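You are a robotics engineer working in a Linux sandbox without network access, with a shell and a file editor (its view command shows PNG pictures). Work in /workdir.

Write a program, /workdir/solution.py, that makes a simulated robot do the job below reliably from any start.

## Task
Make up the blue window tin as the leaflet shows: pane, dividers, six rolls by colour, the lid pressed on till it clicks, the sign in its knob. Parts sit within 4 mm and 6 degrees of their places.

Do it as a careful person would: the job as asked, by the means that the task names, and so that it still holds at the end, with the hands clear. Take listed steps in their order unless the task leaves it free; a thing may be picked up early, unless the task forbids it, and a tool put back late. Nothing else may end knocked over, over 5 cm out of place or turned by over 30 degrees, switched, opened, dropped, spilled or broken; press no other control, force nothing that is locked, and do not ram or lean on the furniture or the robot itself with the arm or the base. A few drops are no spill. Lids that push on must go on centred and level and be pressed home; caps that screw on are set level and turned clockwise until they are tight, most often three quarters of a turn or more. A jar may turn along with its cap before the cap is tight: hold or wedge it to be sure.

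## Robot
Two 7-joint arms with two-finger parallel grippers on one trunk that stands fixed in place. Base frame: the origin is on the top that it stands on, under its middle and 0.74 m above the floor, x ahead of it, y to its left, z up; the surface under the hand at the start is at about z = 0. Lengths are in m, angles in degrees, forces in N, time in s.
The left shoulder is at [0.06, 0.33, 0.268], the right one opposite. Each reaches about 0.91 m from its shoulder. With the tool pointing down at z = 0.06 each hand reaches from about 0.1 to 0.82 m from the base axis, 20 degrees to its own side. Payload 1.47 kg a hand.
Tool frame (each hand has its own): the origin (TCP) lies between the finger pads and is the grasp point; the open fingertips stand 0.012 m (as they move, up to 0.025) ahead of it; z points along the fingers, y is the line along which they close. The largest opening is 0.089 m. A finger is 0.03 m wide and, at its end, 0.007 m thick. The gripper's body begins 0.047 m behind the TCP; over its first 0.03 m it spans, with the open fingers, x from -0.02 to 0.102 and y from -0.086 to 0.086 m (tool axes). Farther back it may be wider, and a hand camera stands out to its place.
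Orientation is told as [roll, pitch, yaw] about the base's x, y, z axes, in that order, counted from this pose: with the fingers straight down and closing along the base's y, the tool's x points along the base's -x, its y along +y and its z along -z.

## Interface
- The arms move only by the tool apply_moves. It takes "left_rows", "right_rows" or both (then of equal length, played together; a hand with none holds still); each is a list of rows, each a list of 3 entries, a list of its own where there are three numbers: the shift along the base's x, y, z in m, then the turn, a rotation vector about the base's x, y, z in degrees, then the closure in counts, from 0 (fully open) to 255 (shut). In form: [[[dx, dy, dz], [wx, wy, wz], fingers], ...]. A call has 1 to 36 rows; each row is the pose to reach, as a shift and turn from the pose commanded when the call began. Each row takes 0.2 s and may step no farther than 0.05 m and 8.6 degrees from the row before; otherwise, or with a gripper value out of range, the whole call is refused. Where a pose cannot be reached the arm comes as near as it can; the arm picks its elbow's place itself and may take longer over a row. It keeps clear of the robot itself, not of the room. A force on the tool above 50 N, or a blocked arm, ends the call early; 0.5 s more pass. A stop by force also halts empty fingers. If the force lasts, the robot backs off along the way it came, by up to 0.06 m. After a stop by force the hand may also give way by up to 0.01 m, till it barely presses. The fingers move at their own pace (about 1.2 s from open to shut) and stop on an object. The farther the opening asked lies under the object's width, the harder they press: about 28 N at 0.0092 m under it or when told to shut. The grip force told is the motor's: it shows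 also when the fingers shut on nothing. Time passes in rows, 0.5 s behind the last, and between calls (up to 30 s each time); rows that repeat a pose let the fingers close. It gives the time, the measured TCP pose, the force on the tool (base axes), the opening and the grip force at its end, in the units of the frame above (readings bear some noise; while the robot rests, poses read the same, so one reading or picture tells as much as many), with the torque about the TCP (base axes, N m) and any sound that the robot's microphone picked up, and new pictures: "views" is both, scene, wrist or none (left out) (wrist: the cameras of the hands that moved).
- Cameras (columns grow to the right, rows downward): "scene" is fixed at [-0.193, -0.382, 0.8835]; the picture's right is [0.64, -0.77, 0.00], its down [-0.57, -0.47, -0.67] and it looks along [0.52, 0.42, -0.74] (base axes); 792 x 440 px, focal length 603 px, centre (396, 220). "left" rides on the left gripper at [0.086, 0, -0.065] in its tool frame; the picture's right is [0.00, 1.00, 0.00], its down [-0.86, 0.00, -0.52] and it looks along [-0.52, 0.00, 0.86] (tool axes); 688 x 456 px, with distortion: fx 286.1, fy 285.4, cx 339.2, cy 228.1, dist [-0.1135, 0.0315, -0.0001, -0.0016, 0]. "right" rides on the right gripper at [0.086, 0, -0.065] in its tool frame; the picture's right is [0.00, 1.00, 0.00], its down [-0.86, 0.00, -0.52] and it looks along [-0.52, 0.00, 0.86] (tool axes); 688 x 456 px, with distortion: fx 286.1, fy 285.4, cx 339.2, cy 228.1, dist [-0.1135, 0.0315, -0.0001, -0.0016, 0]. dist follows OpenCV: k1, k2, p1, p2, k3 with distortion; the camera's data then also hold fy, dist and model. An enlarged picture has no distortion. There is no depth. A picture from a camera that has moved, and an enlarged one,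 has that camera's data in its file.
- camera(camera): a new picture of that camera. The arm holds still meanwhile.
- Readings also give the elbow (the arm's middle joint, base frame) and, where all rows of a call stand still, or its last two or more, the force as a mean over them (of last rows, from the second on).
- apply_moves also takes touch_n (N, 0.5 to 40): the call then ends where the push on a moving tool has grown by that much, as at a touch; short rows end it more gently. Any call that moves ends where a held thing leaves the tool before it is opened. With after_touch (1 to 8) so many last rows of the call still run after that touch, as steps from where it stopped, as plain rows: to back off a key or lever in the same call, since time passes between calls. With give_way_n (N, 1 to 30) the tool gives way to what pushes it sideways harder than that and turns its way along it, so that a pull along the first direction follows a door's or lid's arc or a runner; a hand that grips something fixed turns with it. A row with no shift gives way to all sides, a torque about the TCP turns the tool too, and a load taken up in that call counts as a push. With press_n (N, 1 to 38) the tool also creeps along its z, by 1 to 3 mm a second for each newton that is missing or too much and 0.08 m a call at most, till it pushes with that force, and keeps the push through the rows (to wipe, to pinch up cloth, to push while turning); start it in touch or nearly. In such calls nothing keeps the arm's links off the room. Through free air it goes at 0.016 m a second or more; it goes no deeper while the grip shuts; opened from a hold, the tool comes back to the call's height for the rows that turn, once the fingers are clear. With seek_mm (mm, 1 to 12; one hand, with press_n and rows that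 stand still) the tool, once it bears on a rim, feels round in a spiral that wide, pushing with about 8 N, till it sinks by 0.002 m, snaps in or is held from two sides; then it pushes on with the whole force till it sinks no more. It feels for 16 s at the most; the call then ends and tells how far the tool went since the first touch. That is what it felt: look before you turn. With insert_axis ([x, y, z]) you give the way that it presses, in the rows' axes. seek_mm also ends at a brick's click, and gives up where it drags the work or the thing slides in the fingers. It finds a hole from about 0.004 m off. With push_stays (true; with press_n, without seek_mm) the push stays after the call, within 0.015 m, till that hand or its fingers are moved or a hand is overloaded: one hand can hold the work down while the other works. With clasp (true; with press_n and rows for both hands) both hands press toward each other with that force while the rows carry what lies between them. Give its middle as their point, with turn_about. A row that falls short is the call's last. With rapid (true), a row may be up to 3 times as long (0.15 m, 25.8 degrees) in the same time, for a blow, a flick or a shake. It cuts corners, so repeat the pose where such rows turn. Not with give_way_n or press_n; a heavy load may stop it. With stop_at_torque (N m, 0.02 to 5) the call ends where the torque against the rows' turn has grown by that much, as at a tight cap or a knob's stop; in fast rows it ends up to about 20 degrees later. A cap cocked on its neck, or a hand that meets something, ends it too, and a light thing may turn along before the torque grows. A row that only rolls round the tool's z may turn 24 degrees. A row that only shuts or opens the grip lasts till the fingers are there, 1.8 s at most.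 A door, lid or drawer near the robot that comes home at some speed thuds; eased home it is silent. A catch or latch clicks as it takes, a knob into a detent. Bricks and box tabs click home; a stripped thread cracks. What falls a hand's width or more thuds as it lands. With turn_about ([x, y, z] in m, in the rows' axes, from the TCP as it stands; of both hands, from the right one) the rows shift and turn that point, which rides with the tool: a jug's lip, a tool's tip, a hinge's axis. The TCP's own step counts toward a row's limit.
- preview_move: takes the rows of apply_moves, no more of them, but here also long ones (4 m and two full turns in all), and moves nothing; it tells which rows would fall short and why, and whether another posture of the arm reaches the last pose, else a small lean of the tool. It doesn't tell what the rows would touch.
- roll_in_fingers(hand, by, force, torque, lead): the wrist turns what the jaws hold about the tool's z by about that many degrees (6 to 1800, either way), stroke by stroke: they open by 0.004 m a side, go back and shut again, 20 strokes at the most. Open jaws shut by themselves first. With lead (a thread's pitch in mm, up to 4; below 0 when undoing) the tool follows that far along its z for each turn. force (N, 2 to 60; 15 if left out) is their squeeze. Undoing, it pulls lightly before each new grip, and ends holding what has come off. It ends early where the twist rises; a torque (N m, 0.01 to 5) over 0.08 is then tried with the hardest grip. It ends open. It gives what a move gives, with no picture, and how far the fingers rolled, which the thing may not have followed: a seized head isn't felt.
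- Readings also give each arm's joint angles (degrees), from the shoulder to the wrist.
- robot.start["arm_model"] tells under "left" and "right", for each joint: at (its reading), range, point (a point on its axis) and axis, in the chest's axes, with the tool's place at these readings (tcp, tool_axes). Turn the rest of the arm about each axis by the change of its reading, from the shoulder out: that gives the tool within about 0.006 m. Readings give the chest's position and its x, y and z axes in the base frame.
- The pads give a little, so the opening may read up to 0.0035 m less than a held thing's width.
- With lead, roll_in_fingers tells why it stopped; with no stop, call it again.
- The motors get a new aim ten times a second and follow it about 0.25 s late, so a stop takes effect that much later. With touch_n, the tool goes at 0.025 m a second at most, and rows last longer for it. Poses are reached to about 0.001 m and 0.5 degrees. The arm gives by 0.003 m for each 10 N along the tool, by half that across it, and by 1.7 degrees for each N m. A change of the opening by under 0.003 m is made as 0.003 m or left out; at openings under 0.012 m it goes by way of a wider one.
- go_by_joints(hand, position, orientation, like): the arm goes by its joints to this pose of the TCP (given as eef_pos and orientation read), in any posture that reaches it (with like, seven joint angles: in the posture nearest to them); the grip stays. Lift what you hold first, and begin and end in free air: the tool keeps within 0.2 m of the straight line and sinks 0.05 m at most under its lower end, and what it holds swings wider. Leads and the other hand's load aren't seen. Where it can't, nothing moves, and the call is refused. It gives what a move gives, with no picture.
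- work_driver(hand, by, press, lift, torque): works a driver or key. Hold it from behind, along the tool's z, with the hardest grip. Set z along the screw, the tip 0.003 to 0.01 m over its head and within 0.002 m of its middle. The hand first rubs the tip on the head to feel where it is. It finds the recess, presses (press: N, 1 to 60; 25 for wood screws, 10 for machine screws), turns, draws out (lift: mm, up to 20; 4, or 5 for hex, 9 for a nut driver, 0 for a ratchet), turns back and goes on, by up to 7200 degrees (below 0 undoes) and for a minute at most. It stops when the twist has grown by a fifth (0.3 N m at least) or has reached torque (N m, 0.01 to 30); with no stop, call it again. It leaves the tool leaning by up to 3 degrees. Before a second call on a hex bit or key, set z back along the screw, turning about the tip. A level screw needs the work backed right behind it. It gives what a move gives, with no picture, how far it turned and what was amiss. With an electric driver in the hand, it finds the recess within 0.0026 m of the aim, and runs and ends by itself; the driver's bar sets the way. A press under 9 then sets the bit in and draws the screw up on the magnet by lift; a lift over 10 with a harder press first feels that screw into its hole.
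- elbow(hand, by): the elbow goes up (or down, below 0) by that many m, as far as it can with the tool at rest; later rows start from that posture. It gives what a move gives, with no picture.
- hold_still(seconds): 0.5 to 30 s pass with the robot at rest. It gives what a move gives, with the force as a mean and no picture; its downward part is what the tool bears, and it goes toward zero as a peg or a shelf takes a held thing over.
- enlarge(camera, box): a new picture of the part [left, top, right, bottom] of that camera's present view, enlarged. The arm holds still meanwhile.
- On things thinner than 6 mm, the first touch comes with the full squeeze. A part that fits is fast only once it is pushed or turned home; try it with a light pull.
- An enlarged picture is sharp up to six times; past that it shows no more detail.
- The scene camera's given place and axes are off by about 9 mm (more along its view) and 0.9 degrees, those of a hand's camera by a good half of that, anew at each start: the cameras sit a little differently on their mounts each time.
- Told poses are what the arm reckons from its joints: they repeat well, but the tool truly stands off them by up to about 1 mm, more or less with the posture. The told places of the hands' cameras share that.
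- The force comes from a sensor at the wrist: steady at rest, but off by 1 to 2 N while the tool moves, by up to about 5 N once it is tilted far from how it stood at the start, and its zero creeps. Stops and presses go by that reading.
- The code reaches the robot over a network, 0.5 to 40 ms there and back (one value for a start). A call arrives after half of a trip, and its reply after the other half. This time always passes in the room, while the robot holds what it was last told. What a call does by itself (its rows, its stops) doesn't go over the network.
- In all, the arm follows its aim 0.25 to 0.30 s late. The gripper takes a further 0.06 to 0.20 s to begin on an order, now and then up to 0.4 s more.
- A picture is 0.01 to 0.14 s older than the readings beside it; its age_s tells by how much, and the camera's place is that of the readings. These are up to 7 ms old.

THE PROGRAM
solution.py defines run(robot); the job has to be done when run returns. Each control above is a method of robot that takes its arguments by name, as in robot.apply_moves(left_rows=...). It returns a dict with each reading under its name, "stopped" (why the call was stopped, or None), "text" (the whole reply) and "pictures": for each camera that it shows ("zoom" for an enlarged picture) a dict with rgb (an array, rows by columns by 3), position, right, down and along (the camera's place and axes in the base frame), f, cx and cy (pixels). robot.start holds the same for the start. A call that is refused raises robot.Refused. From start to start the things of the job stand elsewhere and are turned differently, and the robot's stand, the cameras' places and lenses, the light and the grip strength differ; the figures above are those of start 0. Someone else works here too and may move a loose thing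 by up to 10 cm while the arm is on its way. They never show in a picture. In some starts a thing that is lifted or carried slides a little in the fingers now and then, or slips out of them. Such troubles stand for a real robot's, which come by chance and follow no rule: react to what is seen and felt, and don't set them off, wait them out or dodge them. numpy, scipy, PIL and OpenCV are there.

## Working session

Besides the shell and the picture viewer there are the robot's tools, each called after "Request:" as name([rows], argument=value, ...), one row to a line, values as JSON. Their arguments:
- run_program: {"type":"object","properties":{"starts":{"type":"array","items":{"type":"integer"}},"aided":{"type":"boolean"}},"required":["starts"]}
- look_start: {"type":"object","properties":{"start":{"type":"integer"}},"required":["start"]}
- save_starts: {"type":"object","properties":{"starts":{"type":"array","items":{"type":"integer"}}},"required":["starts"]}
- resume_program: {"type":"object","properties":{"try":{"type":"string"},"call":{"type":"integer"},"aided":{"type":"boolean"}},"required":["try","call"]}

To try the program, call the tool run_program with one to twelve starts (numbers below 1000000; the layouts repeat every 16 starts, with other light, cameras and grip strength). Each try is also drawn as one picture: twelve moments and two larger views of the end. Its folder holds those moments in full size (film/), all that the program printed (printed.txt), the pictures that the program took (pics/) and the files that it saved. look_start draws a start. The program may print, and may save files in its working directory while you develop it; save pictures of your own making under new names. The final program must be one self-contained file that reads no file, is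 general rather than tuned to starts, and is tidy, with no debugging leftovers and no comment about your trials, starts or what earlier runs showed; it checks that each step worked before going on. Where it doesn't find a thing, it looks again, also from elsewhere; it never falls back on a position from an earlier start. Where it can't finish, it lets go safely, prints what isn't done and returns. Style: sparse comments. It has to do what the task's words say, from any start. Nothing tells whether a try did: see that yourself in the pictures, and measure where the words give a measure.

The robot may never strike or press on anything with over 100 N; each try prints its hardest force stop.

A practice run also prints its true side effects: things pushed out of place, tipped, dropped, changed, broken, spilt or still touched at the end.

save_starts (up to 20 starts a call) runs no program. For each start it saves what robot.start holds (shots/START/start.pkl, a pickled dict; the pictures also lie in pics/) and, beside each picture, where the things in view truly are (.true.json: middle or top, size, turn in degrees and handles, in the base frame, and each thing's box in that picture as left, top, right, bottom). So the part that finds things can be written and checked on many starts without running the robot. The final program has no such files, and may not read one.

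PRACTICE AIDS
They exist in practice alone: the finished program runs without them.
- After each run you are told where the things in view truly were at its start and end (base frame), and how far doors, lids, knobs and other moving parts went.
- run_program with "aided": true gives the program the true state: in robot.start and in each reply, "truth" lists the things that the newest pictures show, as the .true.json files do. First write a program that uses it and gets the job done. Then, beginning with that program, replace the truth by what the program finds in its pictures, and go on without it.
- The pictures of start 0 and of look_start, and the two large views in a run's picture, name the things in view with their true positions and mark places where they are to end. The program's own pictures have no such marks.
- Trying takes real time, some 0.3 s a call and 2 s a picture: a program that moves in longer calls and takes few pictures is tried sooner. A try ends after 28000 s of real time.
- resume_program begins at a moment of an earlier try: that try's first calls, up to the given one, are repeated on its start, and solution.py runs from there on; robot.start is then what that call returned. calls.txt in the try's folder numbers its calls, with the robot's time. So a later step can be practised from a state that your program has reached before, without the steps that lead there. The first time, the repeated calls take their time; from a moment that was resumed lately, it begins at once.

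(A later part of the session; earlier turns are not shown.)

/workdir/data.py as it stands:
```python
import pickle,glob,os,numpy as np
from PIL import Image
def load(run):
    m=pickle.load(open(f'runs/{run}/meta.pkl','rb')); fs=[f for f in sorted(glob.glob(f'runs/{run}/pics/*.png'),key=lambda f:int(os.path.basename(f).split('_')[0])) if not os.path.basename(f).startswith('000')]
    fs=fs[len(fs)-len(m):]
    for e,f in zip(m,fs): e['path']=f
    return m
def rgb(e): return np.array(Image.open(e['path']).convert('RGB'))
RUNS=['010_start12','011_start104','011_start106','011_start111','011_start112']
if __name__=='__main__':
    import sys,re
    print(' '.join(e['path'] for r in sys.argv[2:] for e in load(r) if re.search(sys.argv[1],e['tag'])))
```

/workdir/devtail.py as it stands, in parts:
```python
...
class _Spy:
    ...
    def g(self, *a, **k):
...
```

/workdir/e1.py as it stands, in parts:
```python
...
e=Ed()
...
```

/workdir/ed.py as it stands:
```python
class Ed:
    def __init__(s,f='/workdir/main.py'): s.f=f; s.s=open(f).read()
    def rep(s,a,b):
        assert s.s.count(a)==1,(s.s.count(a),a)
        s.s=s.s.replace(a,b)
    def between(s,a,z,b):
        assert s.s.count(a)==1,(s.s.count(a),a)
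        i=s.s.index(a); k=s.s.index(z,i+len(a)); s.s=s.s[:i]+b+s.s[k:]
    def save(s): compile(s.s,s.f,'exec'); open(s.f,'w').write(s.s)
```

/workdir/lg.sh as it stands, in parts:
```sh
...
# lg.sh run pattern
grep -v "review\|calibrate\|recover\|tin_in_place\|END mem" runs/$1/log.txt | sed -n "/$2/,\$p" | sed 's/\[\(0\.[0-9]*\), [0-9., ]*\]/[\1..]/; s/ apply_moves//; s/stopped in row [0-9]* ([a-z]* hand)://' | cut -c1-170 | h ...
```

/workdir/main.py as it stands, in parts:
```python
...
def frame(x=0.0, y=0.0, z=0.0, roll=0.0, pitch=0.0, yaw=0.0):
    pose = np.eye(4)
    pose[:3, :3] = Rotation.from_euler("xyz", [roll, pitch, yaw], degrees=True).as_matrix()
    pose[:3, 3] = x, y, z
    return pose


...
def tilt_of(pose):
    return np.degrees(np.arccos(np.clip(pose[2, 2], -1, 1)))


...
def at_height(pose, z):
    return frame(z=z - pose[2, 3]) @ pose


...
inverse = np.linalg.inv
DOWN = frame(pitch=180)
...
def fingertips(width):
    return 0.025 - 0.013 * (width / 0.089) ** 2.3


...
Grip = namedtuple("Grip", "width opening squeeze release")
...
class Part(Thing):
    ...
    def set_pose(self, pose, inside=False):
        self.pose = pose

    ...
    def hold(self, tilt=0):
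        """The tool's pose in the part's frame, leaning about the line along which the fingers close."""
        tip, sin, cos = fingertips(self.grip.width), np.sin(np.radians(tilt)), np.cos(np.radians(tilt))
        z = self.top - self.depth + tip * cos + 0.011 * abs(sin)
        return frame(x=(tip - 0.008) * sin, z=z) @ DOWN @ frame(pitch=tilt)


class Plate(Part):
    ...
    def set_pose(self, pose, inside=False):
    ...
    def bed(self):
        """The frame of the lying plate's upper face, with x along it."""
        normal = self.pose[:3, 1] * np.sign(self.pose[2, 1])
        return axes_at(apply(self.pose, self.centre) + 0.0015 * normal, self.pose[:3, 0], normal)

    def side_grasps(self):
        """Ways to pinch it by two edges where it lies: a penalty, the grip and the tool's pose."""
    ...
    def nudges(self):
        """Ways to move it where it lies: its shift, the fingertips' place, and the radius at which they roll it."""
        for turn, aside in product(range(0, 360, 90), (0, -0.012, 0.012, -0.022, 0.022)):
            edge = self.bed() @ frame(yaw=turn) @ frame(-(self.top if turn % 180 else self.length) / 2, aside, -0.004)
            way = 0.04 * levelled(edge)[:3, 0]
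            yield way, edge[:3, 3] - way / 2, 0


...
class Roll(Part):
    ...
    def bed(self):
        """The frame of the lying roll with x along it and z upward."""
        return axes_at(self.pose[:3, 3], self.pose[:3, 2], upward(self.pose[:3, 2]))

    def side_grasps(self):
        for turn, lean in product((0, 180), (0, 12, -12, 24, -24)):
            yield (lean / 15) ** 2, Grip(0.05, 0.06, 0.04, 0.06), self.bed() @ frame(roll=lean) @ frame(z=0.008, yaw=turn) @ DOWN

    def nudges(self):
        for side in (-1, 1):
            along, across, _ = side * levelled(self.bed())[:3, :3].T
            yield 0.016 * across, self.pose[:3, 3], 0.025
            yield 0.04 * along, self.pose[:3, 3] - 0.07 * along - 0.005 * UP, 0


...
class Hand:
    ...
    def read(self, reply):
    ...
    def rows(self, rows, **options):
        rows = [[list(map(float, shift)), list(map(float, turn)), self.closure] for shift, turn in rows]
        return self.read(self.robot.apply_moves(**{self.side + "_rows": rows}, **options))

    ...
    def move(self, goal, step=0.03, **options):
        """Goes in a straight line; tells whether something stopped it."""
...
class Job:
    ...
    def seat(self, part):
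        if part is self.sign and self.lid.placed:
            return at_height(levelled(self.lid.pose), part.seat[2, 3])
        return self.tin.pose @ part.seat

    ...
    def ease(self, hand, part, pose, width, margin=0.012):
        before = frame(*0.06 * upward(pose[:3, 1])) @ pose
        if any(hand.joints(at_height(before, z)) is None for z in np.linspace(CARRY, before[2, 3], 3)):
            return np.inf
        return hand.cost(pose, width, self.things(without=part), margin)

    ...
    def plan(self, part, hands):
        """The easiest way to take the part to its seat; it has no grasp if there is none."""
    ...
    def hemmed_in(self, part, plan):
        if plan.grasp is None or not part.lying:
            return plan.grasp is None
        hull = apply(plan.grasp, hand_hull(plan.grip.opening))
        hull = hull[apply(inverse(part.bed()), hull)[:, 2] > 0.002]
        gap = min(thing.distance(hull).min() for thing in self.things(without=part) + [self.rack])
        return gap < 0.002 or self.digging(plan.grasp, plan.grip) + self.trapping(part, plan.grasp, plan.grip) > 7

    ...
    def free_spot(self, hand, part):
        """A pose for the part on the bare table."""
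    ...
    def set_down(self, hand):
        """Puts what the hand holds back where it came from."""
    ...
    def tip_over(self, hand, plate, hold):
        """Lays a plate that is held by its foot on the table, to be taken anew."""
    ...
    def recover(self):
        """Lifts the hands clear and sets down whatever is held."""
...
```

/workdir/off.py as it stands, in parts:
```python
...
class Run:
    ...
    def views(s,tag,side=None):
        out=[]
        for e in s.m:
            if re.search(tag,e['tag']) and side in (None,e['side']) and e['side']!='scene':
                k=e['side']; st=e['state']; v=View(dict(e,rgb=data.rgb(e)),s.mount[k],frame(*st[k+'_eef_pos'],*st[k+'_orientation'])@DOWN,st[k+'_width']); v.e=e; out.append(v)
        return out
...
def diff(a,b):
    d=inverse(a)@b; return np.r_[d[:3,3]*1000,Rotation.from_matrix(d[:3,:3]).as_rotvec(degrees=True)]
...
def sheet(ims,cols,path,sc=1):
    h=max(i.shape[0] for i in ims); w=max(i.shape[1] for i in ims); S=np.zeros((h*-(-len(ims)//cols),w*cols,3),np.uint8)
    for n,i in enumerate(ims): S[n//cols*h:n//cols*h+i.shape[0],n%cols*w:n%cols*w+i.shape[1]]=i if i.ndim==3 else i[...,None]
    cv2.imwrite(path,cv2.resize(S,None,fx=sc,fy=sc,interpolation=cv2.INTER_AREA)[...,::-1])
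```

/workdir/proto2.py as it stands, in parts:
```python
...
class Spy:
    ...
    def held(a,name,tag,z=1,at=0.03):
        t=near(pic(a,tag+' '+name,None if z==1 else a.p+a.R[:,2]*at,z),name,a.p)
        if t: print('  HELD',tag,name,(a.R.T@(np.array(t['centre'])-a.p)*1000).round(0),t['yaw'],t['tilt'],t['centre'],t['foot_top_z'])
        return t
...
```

Request:
run_program(starts=[390,391,392,393,394,395,397,398], aided=true)

```text
start 390: the program ran to its end; ended at 1266 s after 733 calls; force stops 0; side effects: none; picture: runs/041_start390/film.png
truly, at the start (base frame, m): blue window tin middle [0.221, 0.012, 0.045], turned -73.0 degrees; window pane middle [0.402, 0.314, 0.05], turned -81.0 degrees; long divider middle [0.353, 0.306, 0.036], turned -81.0 degrees; short divider middle [0.259, 0.26, 0.036], turned -81.0 degrees; short divider middle [0.299, 0.327, 0.036], turned -81.0 degrees; yellow sign middle [0.205, 0.282, 0.036], turned -81.0 degrees; white cracker roll middle [0.384, -0.284, 0.057], turned -73.0 degrees; white cracker roll middle [0.475, -0.358, 0.057], turned -33.0 degrees; pink cracker roll middle [0.394, -0.368, 0.057], turned -33.0 degrees; pink cracker roll middle [0.455, -0.19, 0.057], turned -113.0 degrees; green cracker roll middle [0.374, -0.199, 0.057], turned -113.0 degrees; green cracker roll middle [0.465, -0.274, 0.057], turned -73.0 degrees; blue tin lid middle [0.248, -0.308, 0.038], turned 94.0 degrees; cracker tin leaflet middle [0.579, 0.051, 0.133], turned -85.0 degrees; roll board middle [0.332, -0.29, 0.004], turned -83.0 degrees; slotted board middle [0.304, 0.298, 0.011], turned -81.0 degrees
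truly, at the end (base frame, m): blue window tin middle [0.22, 0.011, 0.045], turned -73.0 degrees; window pane middle [0.15, -0.012, 0.046], turned -73.0 degrees; long divider middle [0.222, 0.011, 0.032], turned -73.0 degrees; short divider middle [0.21, 0.045, 0.032], turned 17.0 degrees; short divider middle [0.233, -0.024, 0.032], turned 19.0 degrees; yellow sign middle [0.205, 0.281, 0.036], turned -80.0 degrees; white cracker roll middle [0.186, -0.013, 0.075], turned -47.0 degrees; white cracker roll middle [0.233, 0.091, 0.053], turned 95.0 degrees; pink cracker roll middle [0.394, -0.368, 0.057], turned -33.0 degrees; pink cracker roll middle [0.455, -0.19, 0.057], turned -113.0 degrees; green cracker roll middle [0.374, -0.199, 0.057], turned -113.0 degrees; green cracker roll middle [0.465, -0.274, 0.057], turned -73.0 degrees; blue tin lid middle [0.248, -0.308, 0.038], turned 94.0 degrees; slotted board middle [0.304, 0.298, 0.011], turned -80.0 degrees; roll board middle [0.332, -0.29, 0.004], turned -83.0 degrees
Trying again: the white roll is not in the fingers.
Trying again: the white roll is not in the fingers.
Trying again: the hand met something beside the white roll.
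Trying again: the hand met something beside the white roll.
Trying again: the fingers met something over the white roll.
Trying again: the fingers met something over the white roll.
Not done: white roll, pink roll, pink roll, green roll, green roll, lid, sign

start 391: the program ran to its end; ended at 1436 s after 774 calls; force stops 0; side effects: none; picture: runs/041_start391/film.png
truly, at the start (base frame, m): blue window tin middle [0.28, 0.164, 0.045], turned 166.0 degrees; window pane middle [0.462, 0.511, 0.05], turned -79.0 degrees; long divider middle [0.413, 0.502, 0.036], turned -79.0 degrees; short divider middle [0.321, 0.453, 0.036], turned -79.0 degrees; short divider middle [0.358, 0.522, 0.036], turned -79.0 degrees; yellow sign middle [0.266, 0.474, 0.036], turned -79.0 degrees; white cracker roll middle [0.386, -0.108, 0.057], turned -82.0 degrees; white cracker roll middle [0.464, -0.196, 0.057], turned -42.0 degrees; pink cracker roll middle [0.39, -0.315, 0.025], turned -174.0 degrees; pink cracker roll middle [0.471, -0.027, 0.057], turned -122.0 degrees; green cracker roll middle [0.39, -0.023, 0.057], turned -122.0 degrees; green cracker roll middle [0.468, -0.111, 0.057], turned -82.0 degrees; blue tin lid middle [0.213, -0.113, 0.038], turned -113.0 degrees; cracker tin leaflet middle [0.617, 0.192, 0.133], turned -92.0 degrees; roll board middle [0.334, -0.106, 0.004], turned -92.0 degrees; slotted board middle [0.364, 0.492, 0.011], turned -79.0 degrees
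truly, at the end (base frame, m): blue window tin middle [0.279, 0.163, 0.045], turned 166.0 degrees; window pane middle [0.297, 0.233, 0.046], turned 166.0 degrees; long divider middle [0.279, 0.161, 0.032], turned 166.0 degrees; short divider middle [0.313, 0.152, 0.032], turned 76.0 degrees; short divider middle [0.244, 0.17, 0.032], turned 76.0 degrees; yellow sign middle [0.266, 0.473, 0.036], turned -79.0 degrees; white cracker roll middle [0.386, -0.108, 0.057], turned -82.0 degrees; white cracker roll middle [0.464, -0.196, 0.057], turned -42.0 degrees; pink cracker roll middle [0.287, 0.196, 0.053], turned -46.0 degrees; pink cracker roll middle [0.271, 0.125, 0.053], turned 156.0 degrees; green cracker roll middle [0.39, -0.023, 0.057], turned -122.0 degrees; green cracker roll middle [0.468, -0.111, 0.057], turned -82.0 degrees; blue tin lid middle [0.213, -0.113, 0.038], turned -113.0 degrees; slotted board middle [0.364, 0.492, 0.011], turned -79.0 degrees; roll board middle [0.334, -0.106, 0.004], turned -92.0 degrees
Trying again: the pink roll is not in the fingers.
Trying again: the pink roll is not in the fingers.
Not done: white roll, white roll, green roll, green roll, lid, sign

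start 392: the program ran to its end; ended at 894 s after 483 calls; force stops 0; side effects: none; picture: runs/041_start392/film.png
truly, at the start (base frame, m): blue window tin middle [0.24, -0.13, 0.045], turned 12.0 degrees; window pane middle [0.485, 0.169, 0.05], turned -89.0 degrees; long divider middle [0.435, 0.168, 0.036], turned -89.0 degrees; short divider middle [0.336, 0.137, 0.036], turned -89.0 degrees; short divider middle [0.385, 0.198, 0.036], turned -89.0 degrees; yellow sign middle [0.285, 0.166, 0.036], turned -89.0 degrees; white cracker roll middle [0.432, -0.372, 0.057], turned -79.0 degrees; white cracker roll middle [0.606, -0.45, 0.025], turned -91.0 degrees; pink cracker roll middle [0.433, -0.457, 0.057], turned -39.0 degrees; pink cracker roll middle [0.512, -0.285, 0.057], turned -119.0 degrees; green cracker roll middle [0.43, -0.287, 0.057], turned -119.0 degrees; green cracker roll middle [0.514, -0.37, 0.057], turned -79.0 degrees; blue tin lid middle [0.3, -0.374, 0.038], turned -89.0 degrees; roll board middle [0.38, -0.373, 0.004], turned -89.0 degrees; cracker tin leaflet middle [0.648, -0.041, 0.133], turned -88.0 degrees; slotted board middle [0.385, 0.168, 0.011], turned -89.0 degrees
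truly, at the end (base frame, m): blue window tin middle [0.24, -0.131, 0.045], turned 11.0 degrees; window pane middle [0.254, -0.202, 0.046], turned 11.0 degrees; long divider middle [0.241, -0.129, 0.032], turned 11.0 degrees; short divider middle [0.277, -0.122, 0.032], turned -77.0 degrees; short divider middle [0.205, -0.137, 0.032], turned -79.0 degrees; yellow sign middle [0.285, 0.166, 0.036], turned -89.0 degrees; white cracker roll middle [0.259, -0.159, 0.076], turned -12.0 degrees; white cracker roll middle [0.606, -0.45, 0.025], turned -91.0 degrees; pink cracker roll middle [0.433, -0.457, 0.057], turned -39.0 degrees; pink cracker roll middle [0.512, -0.285, 0.057], turned -119.0 degrees; green cracker roll middle [0.43, -0.287, 0.057], turned -119.0 degrees; green cracker roll middle [0.514, -0.37, 0.057], turned -79.0 degrees; blue tin lid middle [0.3, -0.374, 0.038], turned -89.0 degrees; slotted board middle [0.385, 0.168, 0.011], turned -89.0 degrees; roll board middle [0.38, -0.373, 0.004], turned -89.0 degrees
Trying again: the white roll is not in the fingers.
Trying again: the fingers met something over the white roll.
Trying again: the fingers met something over the white roll.
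Trying again: the fingers met something over the white roll.
Trying again: the fingers met something over the white roll.
Not done: white roll, white roll, pink roll, pink roll, green roll, green roll, lid, sign

start 393: the program ran to its end; ended at 1005 s after 561 calls; force stops 0; side effects: none; picture: runs/041_start393/film.png
truly, at the start (base frame, m): blue window tin middle [0.217, -0.15, 0.045], turned 115.0 degrees; window pane middle [0.45, 0.173, 0.05], turned -88.0 degrees; long divider middle [0.4, 0.171, 0.036], turned -88.0 degrees; short divider middle [0.301, 0.138, 0.036], turned -88.0 degrees; short divider middle [0.349, 0.2, 0.036], turned -88.0 degrees; yellow sign middle [0.25, 0.166, 0.036], turned -88.0 degrees; white cracker roll middle [0.405, -0.44, 0.057], turned -76.0 degrees; white cracker roll middle [0.492, -0.52, 0.057], turned -36.0 degrees; pink cracker roll middle [0.41, -0.525, 0.057], turned -36.0 degrees; pink cracker roll middle [0.484, -0.249, 0.049], turned -30.0 degrees; green cracker roll middle [0.399, -0.356, 0.057], turned -116.0 degrees; green cracker roll middle [0.486, -0.435, 0.057], turned -76.0 degrees; blue tin lid middle [0.238, -0.485, 0.037], turned -90.0 degrees; roll board middle [0.353, -0.444, 0.004], turned -86.0 degrees; cracker tin leaflet middle [0.624, -0.091, 0.133], turned -88.0 degrees; slotted board middle [0.35, 0.17, 0.011], turned -88.0 degrees
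truly, at the end (base frame, m): blue window tin middle [0.217, -0.15, 0.045], turned 114.0 degrees; window pane middle [0.283, -0.121, 0.046], turned -66.0 degrees; long divider middle [0.216, -0.151, 0.032], turned -66.0 degrees; short divider middle [0.23, -0.185, 0.032], turned 22.0 degrees; short divider middle [0.201, -0.118, 0.032], turned -156.0 degrees; yellow sign middle [0.248, 0.168, 0.036], turned -89.0 degrees; white cracker roll middle [0.405, -0.44, 0.057], turned -76.0 degrees; white cracker roll middle [0.492, -0.52, 0.057], turned -36.0 degrees; pink cracker roll middle [0.41, -0.525, 0.057], turned -36.0 degrees; pink cracker roll middle [0.257, -0.147, 0.075], turned -151.0 degrees; green cracker roll middle [0.399, -0.356, 0.057], turned -116.0 degrees; green cracker roll middle [0.486, -0.435, 0.057], turned -76.0 degrees; blue tin lid middle [0.238, -0.485, 0.037], turned -90.0 degrees; slotted board middle [0.348, 0.17, 0.011], turned -89.0 degrees; roll board middle [0.353, -0.444, 0.004], turned -86.0 degrees
Trying again: the pink roll is not in the fingers.
Trying again: the pink roll is not in the fingers.
Trying again: the hand met something beside the pink roll.
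Trying again: the hand met something beside the pink roll.
Trying again: the fingers met something over the pink roll.
Not done: white roll, white roll, pink roll, pink roll, green roll, green roll, lid, sign

start 394: the program ran to its end; ended at 1016 s after 551 calls; force stops 0; side effects: none; picture: runs/041_start394/film.png
truly, at the start (base frame, m): blue window tin middle [0.264, 0.186, 0.045], turned 109.0 degrees; window pane middle [0.486, 0.448, 0.05], turned -98.0 degrees; long divider middle [0.437, 0.455, 0.036], turned -98.0 degrees; short divider middle [0.333, 0.438, 0.036], turned -98.0 degrees; short divider middle [0.391, 0.491, 0.036], turned -98.0 degrees; yellow sign middle [0.288, 0.475, 0.036], turned -98.0 degrees; white cracker roll middle [0.388, -0.157, 0.057], turned -84.0 degrees; white cracker roll middle [0.57, -0.303, 0.025], turned -98.0 degrees; pink cracker roll middle [0.379, -0.281, 0.057], turned 9.0 degrees; pink cracker roll middle [0.476, -0.078, 0.057], turned -124.0 degrees; green cracker roll middle [0.382, -0.056, 0.057], turned -134.0 degrees; green cracker roll middle [0.561, -0.251, 0.025], turned -98.0 degrees; blue tin lid middle [0.21, -0.143, 0.038], turned 71.0 degrees; roll board middle [0.337, -0.153, 0.004], turned -94.0 degrees; slotted board middle [0.387, 0.461, 0.011], turned -98.0 degrees; cracker tin leaflet middle [0.627, 0.192, 0.133], turned -94.0 degrees
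truly, at the end (base frame, m): blue window tin middle [0.256, 0.183, 0.045], turned 107.0 degrees; window pane middle [0.326, 0.205, 0.046], turned 107.0 degrees; long divider middle [0.254, 0.183, 0.032], turned 107.0 degrees; short divider middle [0.265, 0.149, 0.032], turned -162.0 degrees; short divider middle [0.244, 0.218, 0.032], turned -162.0 degrees; yellow sign middle [0.287, 0.475, 0.036], turned -98.0 degrees; white cracker roll middle [0.388, -0.157, 0.057], turned -84.0 degrees; white cracker roll middle [0.57, -0.303, 0.025], turned -98.0 degrees; pink cracker roll middle [0.379, -0.281, 0.057], turned 9.0 degrees; pink cracker roll middle [0.476, -0.078, 0.057], turned -124.0 degrees; green cracker roll middle [0.417, 0.039, 0.025], turned -1.0 degrees; green cracker roll middle [0.233, 0.164, 0.076], turned 135.0 degrees; blue tin lid middle [0.21, -0.143, 0.038], turned 71.0 degrees; roll board middle [0.337, -0.153, 0.004], turned -94.0 degrees; slotted board middle [0.386, 0.462, 0.011], turned -98.0 degrees
Trying again: the green roll is not in the fingers.
Trying again: the green roll is not in the fingers.
Trying again: the green roll is askew or not alone in the fingers.
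Trying again: the fingers met something over the green roll.
Trying again: the green roll is askew or not alone in the fingers.
Not done: white roll, white roll, pink roll, pink roll, green roll, green roll, lid, sign

start 395: the program ran to its end; ended at 1307 s after 737 calls; force stops 0; side effects: none; picture: runs/041_start395/film.png
truly, at the start (base frame, m): blue window tin middle [0.225, 0.076, 0.045], turned 165.0 degrees; window pane middle [0.387, 0.421, 0.05], turned -79.0 degrees; long divider middle [0.338, 0.411, 0.036], turned -79.0 degrees; short divider middle [0.245, 0.362, 0.036], turned -79.0 degrees; short divider middle [0.283, 0.431, 0.036], turned -79.0 degrees; yellow sign middle [0.191, 0.382, 0.036], turned -79.0 degrees; white cracker roll middle [0.394, -0.194, 0.057], turned -75.0 degrees; white cracker roll middle [0.513, -0.371, 0.025], turned 8.0 degrees; pink cracker roll middle [0.402, -0.279, 0.057], turned -35.0 degrees; pink cracker roll middle [0.468, -0.102, 0.057], turned -115.0 degrees; green cracker roll middle [0.386, -0.11, 0.057], turned -115.0 degrees; green cracker roll middle [0.476, -0.187, 0.057], turned -75.0 degrees; blue tin lid middle [0.263, -0.206, 0.038], turned -85.0 degrees; cracker tin leaflet middle [0.583, 0.134, 0.133], turned -85.0 degrees; roll board middle [0.342, -0.199, 0.004], turned -85.0 degrees; slotted board middle [0.289, 0.401, 0.011], turned -79.0 degrees
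truly, at the end (base frame, m): blue window tin middle [0.225, 0.075, 0.045], turned 166.0 degrees; window pane middle [0.243, 0.145, 0.046], turned 166.0 degrees; long divider middle [0.225, 0.073, 0.032], turned 166.0 degrees; short divider middle [0.26, 0.063, 0.032], turned -105.0 degrees; short divider middle [0.19, 0.081, 0.032], turned 75.0 degrees; yellow sign middle [0.191, 0.381, 0.036], turned -78.0 degrees; white cracker roll middle [0.394, -0.194, 0.057], turned -75.0 degrees; white cracker roll middle [0.513, -0.371, 0.025], turned 8.0 degrees; pink cracker roll middle [0.402, -0.279, 0.057], turned -35.0 degrees; pink cracker roll middle [0.468, -0.102, 0.057], turned -115.0 degrees; green cracker roll middle [0.144, 0.058, 0.053], turned -46.0 degrees; green cracker roll middle [0.229, 0.043, 0.076], turned -89.0 degrees; blue tin lid middle [0.263, -0.207, 0.038], turned -85.0 degrees; slotted board middle [0.289, 0.402, 0.011], turned -78.0 degrees; roll board middle [0.342, -0.199, 0.004], turned -85.0 degrees
Trying again: the green roll is not in the fingers.
Trying again: the green roll is not in the fingers.
Trying again: the fingers met something over the green roll.
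Trying again: the fingers met something over the green roll.
Trying again: the hand met something beside the green roll.
Trying again: the fingers met something over the green roll.
Not done: white roll, white roll, pink roll, pink roll, green roll, lid, sign

start 397: the program ran to its end; ended at 1061 s after 571 calls; force stops 0; side effects: none; picture: runs/041_start397/film.png
truly, at the start (base frame, m): blue window tin middle [0.336, 0.185, 0.045], turned 28.0 degrees; window pane middle [0.518, 0.472, 0.05], turned -87.0 degrees; long divider middle [0.468, 0.469, 0.036], turned -87.0 degrees; short divider middle [0.37, 0.434, 0.036], turned -87.0 degrees; short divider middle [0.417, 0.497, 0.036], turned -87.0 degrees; yellow sign middle [0.318, 0.462, 0.036], turned -87.0 degrees; white cracker roll middle [0.394, -0.13, 0.057], turned -88.0 degrees; white cracker roll middle [0.46, -0.339, 0.025], turned -12.0 degrees; pink cracker roll middle [0.383, -0.214, 0.057], turned -48.0 degrees; pink cracker roll middle [0.487, -0.056, 0.057], turned -128.0 degrees; green cracker roll middle [0.406, -0.046, 0.057], turned -128.0 degrees; green cracker roll middle [0.491, -0.148, 0.057], turned -72.0 degrees; blue tin lid middle [0.244, -0.149, 0.037], turned -95.0 degrees; roll board middle [0.343, -0.123, 0.004], turned -98.0 degrees; slotted board middle [0.418, 0.467, 0.011], turned -87.0 degrees; cracker tin leaflet middle [0.65, 0.145, 0.133], turned -96.0 degrees
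truly, at the end (base frame, m): blue window tin middle [0.336, 0.184, 0.045], turned 28.0 degrees; window pane middle [0.372, 0.12, 0.046], turned -152.0 degrees; long divider middle [0.334, 0.185, 0.032], turned -152.0 degrees; short divider middle [0.302, 0.167, 0.032], turned 117.0 degrees; short divider middle [0.365, 0.202, 0.032], turned 116.0 degrees; yellow sign middle [0.319, 0.461, 0.036], turned -87.0 degrees; white cracker roll middle [0.394, -0.13, 0.057], turned -88.0 degrees; white cracker roll middle [0.46, -0.339, 0.025], turned -12.0 degrees; pink cracker roll middle [0.383, -0.214, 0.057], turned -48.0 degrees; pink cracker roll middle [0.49, -0.067, 0.057], turned -124.0 degrees; green cracker roll middle [0.414, 0.192, 0.053], turned -51.0 degrees; green cracker roll middle [0.382, 0.251, 0.053], turned 49.0 degrees; blue tin lid middle [0.244, -0.149, 0.037], turned -95.0 degrees; roll board middle [0.343, -0.123, 0.004], turned -98.0 degrees; slotted board middle [0.419, 0.467, 0.011], turned -87.0 degrees
Trying again: the green roll is not in the fingers.
Trying again: the green roll is not in the fingers.
Trying again: the green roll is not in the fingers.
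Not done: white roll, white roll, pink roll, pink roll, lid, sign

start 398: the program ran to its end; ended at 878 s after 478 calls; force stops 0; side effects: none; picture: runs/041_start398/film.png
truly, at the start (base frame, m): blue window tin middle [0.25, 0.144, 0.045], turned -175.0 degrees; window pane middle [0.452, 0.444, 0.05], turned -94.0 degrees; long divider middle [0.402, 0.447, 0.036], turned -94.0 degrees; short divider middle [0.3, 0.424, 0.036], turned -94.0 degrees; short divider middle [0.354, 0.48, 0.036], turned -94.0 degrees; yellow sign middle [0.252, 0.457, 0.036], turned -94.0 degrees; white cracker roll middle [0.394, -0.136, 0.057], turned -79.0 degrees; white cracker roll middle [0.477, -0.22, 0.057], turned -39.0 degrees; pink cracker roll middle [0.395, -0.221, 0.057], turned -39.0 degrees; pink cracker roll middle [0.475, -0.05, 0.057], turned -119.0 degrees; green cracker roll middle [0.393, -0.051, 0.057], turned -119.0 degrees; green cracker roll middle [0.476, -0.135, 0.057], turned -79.0 degrees; blue tin lid middle [0.216, -0.148, 0.038], turned 173.0 degrees; roll board middle [0.342, -0.137, 0.004], turned -89.0 degrees; cracker tin leaflet middle [0.612, 0.185, 0.133], turned -90.0 degrees; slotted board middle [0.352, 0.451, 0.011], turned -94.0 degrees
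truly, at the end (base frame, m): blue window tin middle [0.25, 0.145, 0.045], turned -175.0 degrees; window pane middle [0.243, 0.217, 0.046], turned -175.0 degrees; long divider middle [0.25, 0.143, 0.032], turned -175.0 degrees; short divider middle [0.285, 0.146, 0.032], turned 96.0 degrees; short divider middle [0.215, 0.141, 0.032], turned 94.0 degrees; yellow sign middle [0.249, 0.457, 0.036], turned -94.0 degrees; white cracker roll middle [0.315, 0.166, 0.08], turned 23.0 degrees; white cracker roll middle [0.477, -0.22, 0.057], turned -39.0 degrees; pink cracker roll middle [0.395, -0.221, 0.057], turned -39.0 degrees; pink cracker roll middle [0.475, -0.05, 0.057], turned -119.0 degrees; green cracker roll middle [0.393, -0.051, 0.057], turned -119.0 degrees; green cracker roll middle [0.476, -0.135, 0.057], turned -79.0 degrees; blue tin lid middle [0.216, -0.148, 0.038], turned 173.0 degrees; slotted board middle [0.348, 0.45, 0.011], turned -94.0 degrees; roll board middle [0.342, -0.137, 0.004], turned -89.0 degrees
Trying again: the white roll is not in the fingers.
Trying again: the fingers met something over the white roll.
Trying again: the fingers met something over the white roll.
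Trying again: the fingers met something over the white roll.
Trying again: the fingers met something over the white roll.
Not done: white roll, white roll, pink roll, pink roll, green roll, green roll, lid, sign
```

```bash
cd /workdir; for s in 390 392 393 394 395 398; do echo == $s; grep -h "inspect:.*roll\|TROUBLE\|touch" runs/041_start$s/log.txt | tail -9 | sed 's/\[\(0\.[0-9]*\), [0-9., ]*\]/[\1..]/; s/ apply_moves//; s/stopped in row [0-9]* ([a-z]* hand)://' | cut -c1-160; done; python3 - <<'E'
from off import *
ims=[]
for s in (390,392,393,394,395,398):
    R=Run(f'041_start{s}'); R.m=[e for e in R.m if 'inspect' in e['tag']][-3:]
    ims+=[v.picture['rgb'] for v in R.views('')][:2]
sheet(ims,4,'v/a.png',.5)
E
```

```text
== 390
  1065 inspect:white_roll #618 right [0.68] [190.5 -15.1 75.0][-19.2 -54.3 130.5] vs truth [-0.6 -1.3 0.5] tilt 55
  1083   #626 right [193.9 -9.9 94.1] F [1.4, 1.8, 0.7] w 0.0595  touch
  1084 TROUBLE #627 pick:white_roll the hand met something beside the white roll [0.68]
  1140 inspect:white_roll #663 right [0.7] [189.4 -15.7 75.1][-19.7 -53.8 130.2] vs truth [-1.1 -1.9 1.1] tilt 55
  1156   #669 right [185.1 -16.3 137.9] F [-0.5, 0.0, 1.2] w 0.03  touch
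  1156 TROUBLE #669 nudge:white_roll the fingers met something over the white roll []
  1212 inspect:white_roll #705 right [0.62] [188.2 -13.9 76.1][-27.5 -62.2 137.0] vs truth [-1.0 -1.7 1.4] tilt 65
  1231   #711 right [184.1 -14.3 137.2] F [-0.7, 0.0, 1.3] w 0.03  touch
  1231 TROUBLE #711 nudge:white_roll the fingers met something over the white roll []
== 392
   722 inspect:white_roll #394 right [0.65] [259.6 -158.2 76.8][-2.7 67.6 9.4] vs truth [-0.1 0.5 1.9] tilt 67
   734   #398 right [259.4 -152.8 137.0] F [-0.7, -0.5, 1.1] w 0.0297  touch
   734 TROUBLE #398 nudge:white_roll the fingers met something over the white roll []
   781 inspect:white_roll #426 right [0.63] [259.7 -158.0 76.4][-2.6 67.5 9.4] vs truth [0.2 -0.4 1.7] tilt 67
   798   #431 right [257.3 -146.0 136.0] F [-0.6, -0.3, 1.1] w 0.0301  touch
   798 TROUBLE #431 nudge:white_roll the fingers met something over the white roll []
   847 inspect:white_roll #460 right [0.63] [259.7 -158.1 76.9][-2.6 66.7 9.5] vs truth [-0.6 -0.3 0.9] tilt 66
   863   #465 right [260.6 -160.0 137.0] F [-0.7, -0.3, 0.9] w 0.0297  touch
   863 TROUBLE #465 nudge:white_roll the fingers met something over the white roll []
== 393
   831 inspect:pink_roll #460 right [0.87] [257.7 -148.1 75.0][-0.7 -55.4 115.8] vs truth [-0.2 -0.6 0.4] tilt 55
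   847   #467 right [256.1 -143.7 113.7] F [-3.5, 2.7, 3.8] w 0.06  touch
   848 TROUBLE #468 pick:pink_roll the hand met something beside the pink roll [0.85]
   892 inspect:pink_roll #497 left [0.75] [257.5 -147.6 75.9][-1.6 -55.8 115.8] vs truth [0.8 -0.6 0.4] tilt 55
   910   #505 left [256.0 -145.0 113.7] F [0.4..] w 0.06  touch
   912 TROUBLE #506 pick:pink_roll the hand met something beside the pink roll [0.86]
   959 inspect:pink_roll #536 right [0.85] [257.7 -148.2 74.8][-0.7 -55.4 115.7] vs truth [-0.4 -0.5 0.3] tilt 55
   973   #541 right [262.4 -146.3 140.6] F [-1.0, 1.0, 0.9] w 0.0299  touch
   973 TROUBLE #541 nudge:pink_roll the fingers met something over the pink roll []
== 394
   624 inspect:green_roll #325 right [0.64] [565.3 -216.8 25.3][-10.9 -89.5 -177.7] vs truth [0.3 -0.2 0.3] tilt 90
   696 TROUBLE #367 set_in:green_roll the green roll is not in the fingers []
   826 inspect:green_roll #449 left [0.74] [242.7 162.0 75.9][3.7 -51.6 103.0] vs truth [0.6 -0.7 0.8] tilt 52
   851 TROUBLE #459 pick:green_roll the green roll is askew or not alone in the fingers [0.73]
   897 inspect:green_roll #488 left [0.75] [239.2 161.9 75.6][4.0 -52.2 103.0] vs truth [0.3 -1.1 0.7] tilt 52
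   914   #494 left [244.1 162.9 140.7] F [-0.1, -0.3, -0.2] w 0.03  touch
   914 TROUBLE #494 nudge:green_roll the fingers met something over the green roll []
   958 inspect:green_roll #523 left [0.77] [237.8 165.5 76.8][6.7 -66.0 100.5] vs truth [0.8 -0.9 0.1] tilt 66
   983 TROUBLE #533 pick:green_roll the green roll is askew or not alone in the fingers [0.81]
== 395
  1122 inspect:green_roll #626 left [0.72] [230.0 42.2 75.3][8.0 60.2 -5.2] vs truth [-0.2 -0.8 0.3] tilt 60
  1138   #632 left [231.3 46.8 138.7] F [-0.2, -0.2, 0.2] w 0.03  touch
  1138 TROUBLE #632 nudge:green_roll the fingers met something over the green roll []
  1188 inspect:green_roll #666 left [0.7] [229.7 41.9 75.8][8.8 62.3 -4.5] vs truth [0.5 0.0 0.5] tilt 63
  1210   #674 left [225.9 35.8 109.9] F [0.2..] w 0.0599  touch
  1211 TROUBLE #675 pick:green_roll the hand met something beside the green roll [0.74]
  1261 inspect:green_roll #710 right [0.7] [229.4 41.7 75.8][8.8 61.5 -4.8] vs truth [0.4 -0.2 0.3] tilt 62
  1277   #716 right [231.4 46.3 138.7] F [0.0, -0.3, -0.9] w 0.03  touch
  1277 TROUBLE #716 nudge:green_roll the fingers met something over the green roll []
== 398
   715 inspect:white_roll #393 left [0.55] [315.6 166.2 80.0][5.2 -67.0 100.3] vs truth [0.2 1.3 -0.5] tilt 113
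   727   #397 left [311.1 164.3 139.5] F [-0.4, 0.1, 1.0] w 0.03  touch
   727 TROUBLE #397 nudge:white_roll the fingers met something over the white roll []
   771 inspect:white_roll #424 left [0.53] [315.1 166.0 79.5][4.3 -66.7 100.4] vs truth [-0.4 0.9 -0.4] tilt 113
   787   #429 left [317.9 166.5 139.7] F [0.0, 0.0, -0.6] w 0.0308  touch
   787 TROUBLE #429 nudge:white_roll the fingers met something over the white roll []
   830 inspect:white_roll #456 left [0.54] [313.9 166.4 80.2][4.6 -67.5 100.1] vs truth [0.5 2.0 -0.8] tilt 113
   846   #461 left [303.7 162.6 137.8] F [0.4, -0.1, 0.4] w 0.03  touch
   846 TROUBLE #461 nudge:white_roll the fingers met something over the white roll []
```

View /workdir/v/a.png

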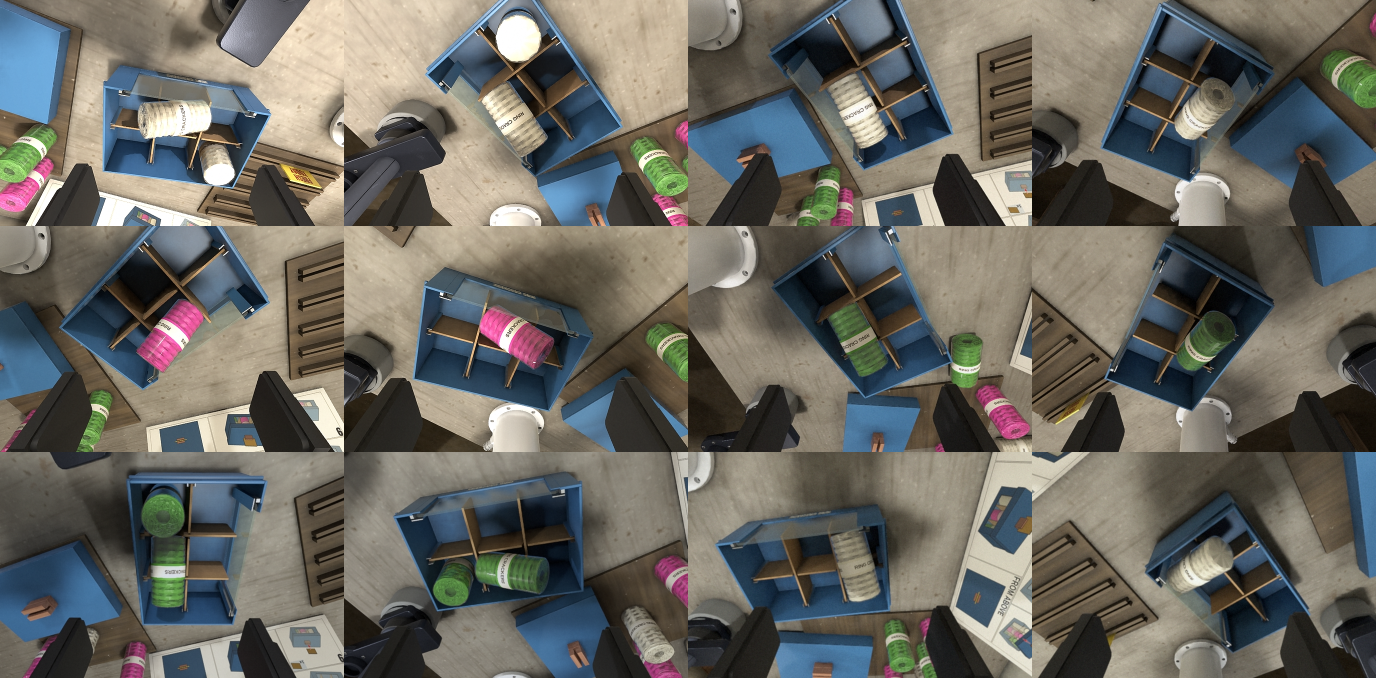

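```bash
cd /workdir && cat > e2.py <<'E'
from ed import Ed
e=Ed()
e.between('''    def side_grasps(self):
        for turn, lean in product((0, 180), (0, 12, -12, 24, -24)):''','''    def nudges(''','''    def side_grasps(self):
        grip = Grip(0.05, 0.06, 0.04, 0.06)
        for turn, lean in product((0, 180), (0, 12, -12, 24, -24)):
            yield (lean / 15) ** 2, grip, self.bed() @ frame(roll=lean) @ frame(z=0.008, yaw=turn) @ DOWN
        if self.pose[2, 3] > 0.06:
            # Across the dividers, only its upper end may be clear of the tin's walls.
            for turn, lean, pitch in product((0, 180), range(-48, 49, 12), (0, 30)):
                tips = self.bed() @ frame(x=0.034, roll=lean) @ frame(z=-0.006, pitch=pitch) @ frame(yaw=turn) @ DOWN
                yield 8 + (lean / 20) ** 2, grip, tips @ frame(z=-fingertips(grip.width))

    def badly_held(self, hold):
        return self.lying and abs(hold[2, 3]) > 0.01

''')
e.rep('''    def __init__(self, colour, x, y):''','''    rests = [frame(z=0.025, pitch=90) @ frame(yaw=turn) for turn in range(0, 360, 15)]

    def __init__(self, colour, x, y):''')
e.rep('''(0, 0.009), 7

    rests''','''(0, 0.009), 7
    rests''')
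e.rep('''    grip, depth = Grip(0.003, 0.022, 0.0, 0.016), 0.02
''','''    grip, depth = Grip(0.003, 0.022, 0.0, 0.016), 0.02
    rests = [frame(0, 0.02 * side, 0.002, roll=50 * side) for side in (-1, 1)]
''')
e.rep('''    def lose(self, near):''','''    def badly_held(self, hold):
        return self.inverted

    def lose(self, near):''')
e.rep('''        if part.inverted:
            return self.tip_over(hand, part, plan.hold)''','''        if part.badly_held(plan.hold):
            return self.lay_down(hand, part, plan.hold)''')
e.between('''    def tip_over(''','''    def recover(''','''    def lay_down(self, hand, part, hold):
        """Lays a plate that is held by its foot, or a roll held by its end, on the table to be taken anew."""
        spot = at_height(self.free_spot(hand, part), 0)
        poses = [spot @ frame(yaw=turn) @ rest @ hold for turn, rest in product((0, 180), part.rests)]
        hand.origin = min(poses, key=lambda pose: self.ease(hand, part, pose, hand.held.release) + tilt_of(pose @ DOWN) / 10)
        self.set_down(hand)
        hand.move(hand.aim @ frame(z=-0.04), step=0.005)
        part.lose(spot)

''')
e.rep('''would shut on or, beside a lying plate, come down on."""
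        things = self.things(without=part)
        if part.lying and isinstance(part, Plate):''','''would shut on or, unless the part can roll aside, come down on."""
        things = self.things(without=part)
        if part.lying and (isinstance(part, Plate) or part.pose[2, 3] > 0.06):''')
e.save()
E
python3 e2.py; cat > t57.py <<'E'
from off import *
import glob
class Rb:
    start=pickle.load(open(sorted(glob.glob('shots/*/start.pkl'))[0],'rb'))
for s,others in ((390,[0]),(392,[]),(393,[]),(394,[]),(395,[4]),(398,[])):
  d=f'runs/041_start{s}'; L=open(d+'/log.txt').read()
  P=lambda m: frame(*np.array(m[0].split(),float)/1000,*map(float,m[1].split()))
  ev=re.findall(r'(review|inspect:\w+_roll) #\d+ \w+ \S+ \[([-\d. ]+)\]\[([-\d. ]+)\]',L)
  last=None
  for k,*m in ev:
    if k=='review': T=P(m); continue
    pose=P(m)
    if pose[2,3]<0.065 or last is not None and abs(tilt_of(pose)-last)<3: continue
    last=tilt_of(pose)
    j=Job(Rb); j.tin.pose=T; j.rack.pose=frame(0.4,0.5); j.walls.pose=frame(0.62,yaw=-90)
    for p in j.parts[:4]+[j.rolls[o] for o in others]: p.set_pose(j.seat(p),True); p.placed=True
    p=j.rolls[3]; p.set_pose(pose); t=time.time(); g=j.plan(p,j.hands)
    print(s,'%.0f'%last,'in tin',(inverse(T)@pose)[:3,3]*1000,'cost %.1f'%g.cost,g.hand.side,j.hemmed_in(p,g),p.badly_held(g.hold),diff(p.bed(),g.grasp@DOWN),'tilt %.0f'%tilt_of(g.grasp@DOWN),'%.1fs'%(time.time()-t))
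E
python3 t57.py
```

```text
390 57 in tin [ 15.91 -36.4   73.8 ] cost 9.6 right False True [ 44.77   2.63  12.39 -11.72  29.89  -3.14] tilt 11 0.2s
390 66 in tin [ 13.52 -35.26  76.1 ] cost 10.1 right False True [ 44.77   5.15  11.57 -23.45  29.56  -6.28] tilt 22 0.2s
392 56 in tin [ 16.8 -28.4  75.2] cost 8.9 right False True [ 44.77   2.63  12.39  45.55  17.87 170.  ] tilt 11 0.1s
392 68 in tin [ 13.35 -27.82  76.8 ] cost 9.7 right False True [ 44.77   0.    12.66  46.59   0.   173.87] tilt 8 0.2s
393 55 in tin [-15.44 -36.69  75.  ] cost 9.2 right False True [44.77 -2.63 12.39 11.72 29.89  3.14] tilt 11 0.1s
394 52 in tin [-15.09  30.01  75.9 ] cost 8.7 left False True [ 44.77   2.63  12.39  45.55  17.87 170.  ] tilt 13 0.1s
394 66 in tin [-10.22  28.7   76.8 ] cost 9.3 left False True [ 34.     3.23  15.21   0.    18.82 179.01] tilt 27 0.2s
395 60 in tin [-17.01  24.44  76.9 ] cost 8.5 left False True [ 44.77   0.    12.66  46.59   0.   173.87] tilt 0 0.2s
398 68 in tin [-67.57 -13.86  80.5 ] cost 10.1 left False True [  44.77   -5.15   11.57  -44.07   34.96 -164.48] tilt 23 0.2s
```

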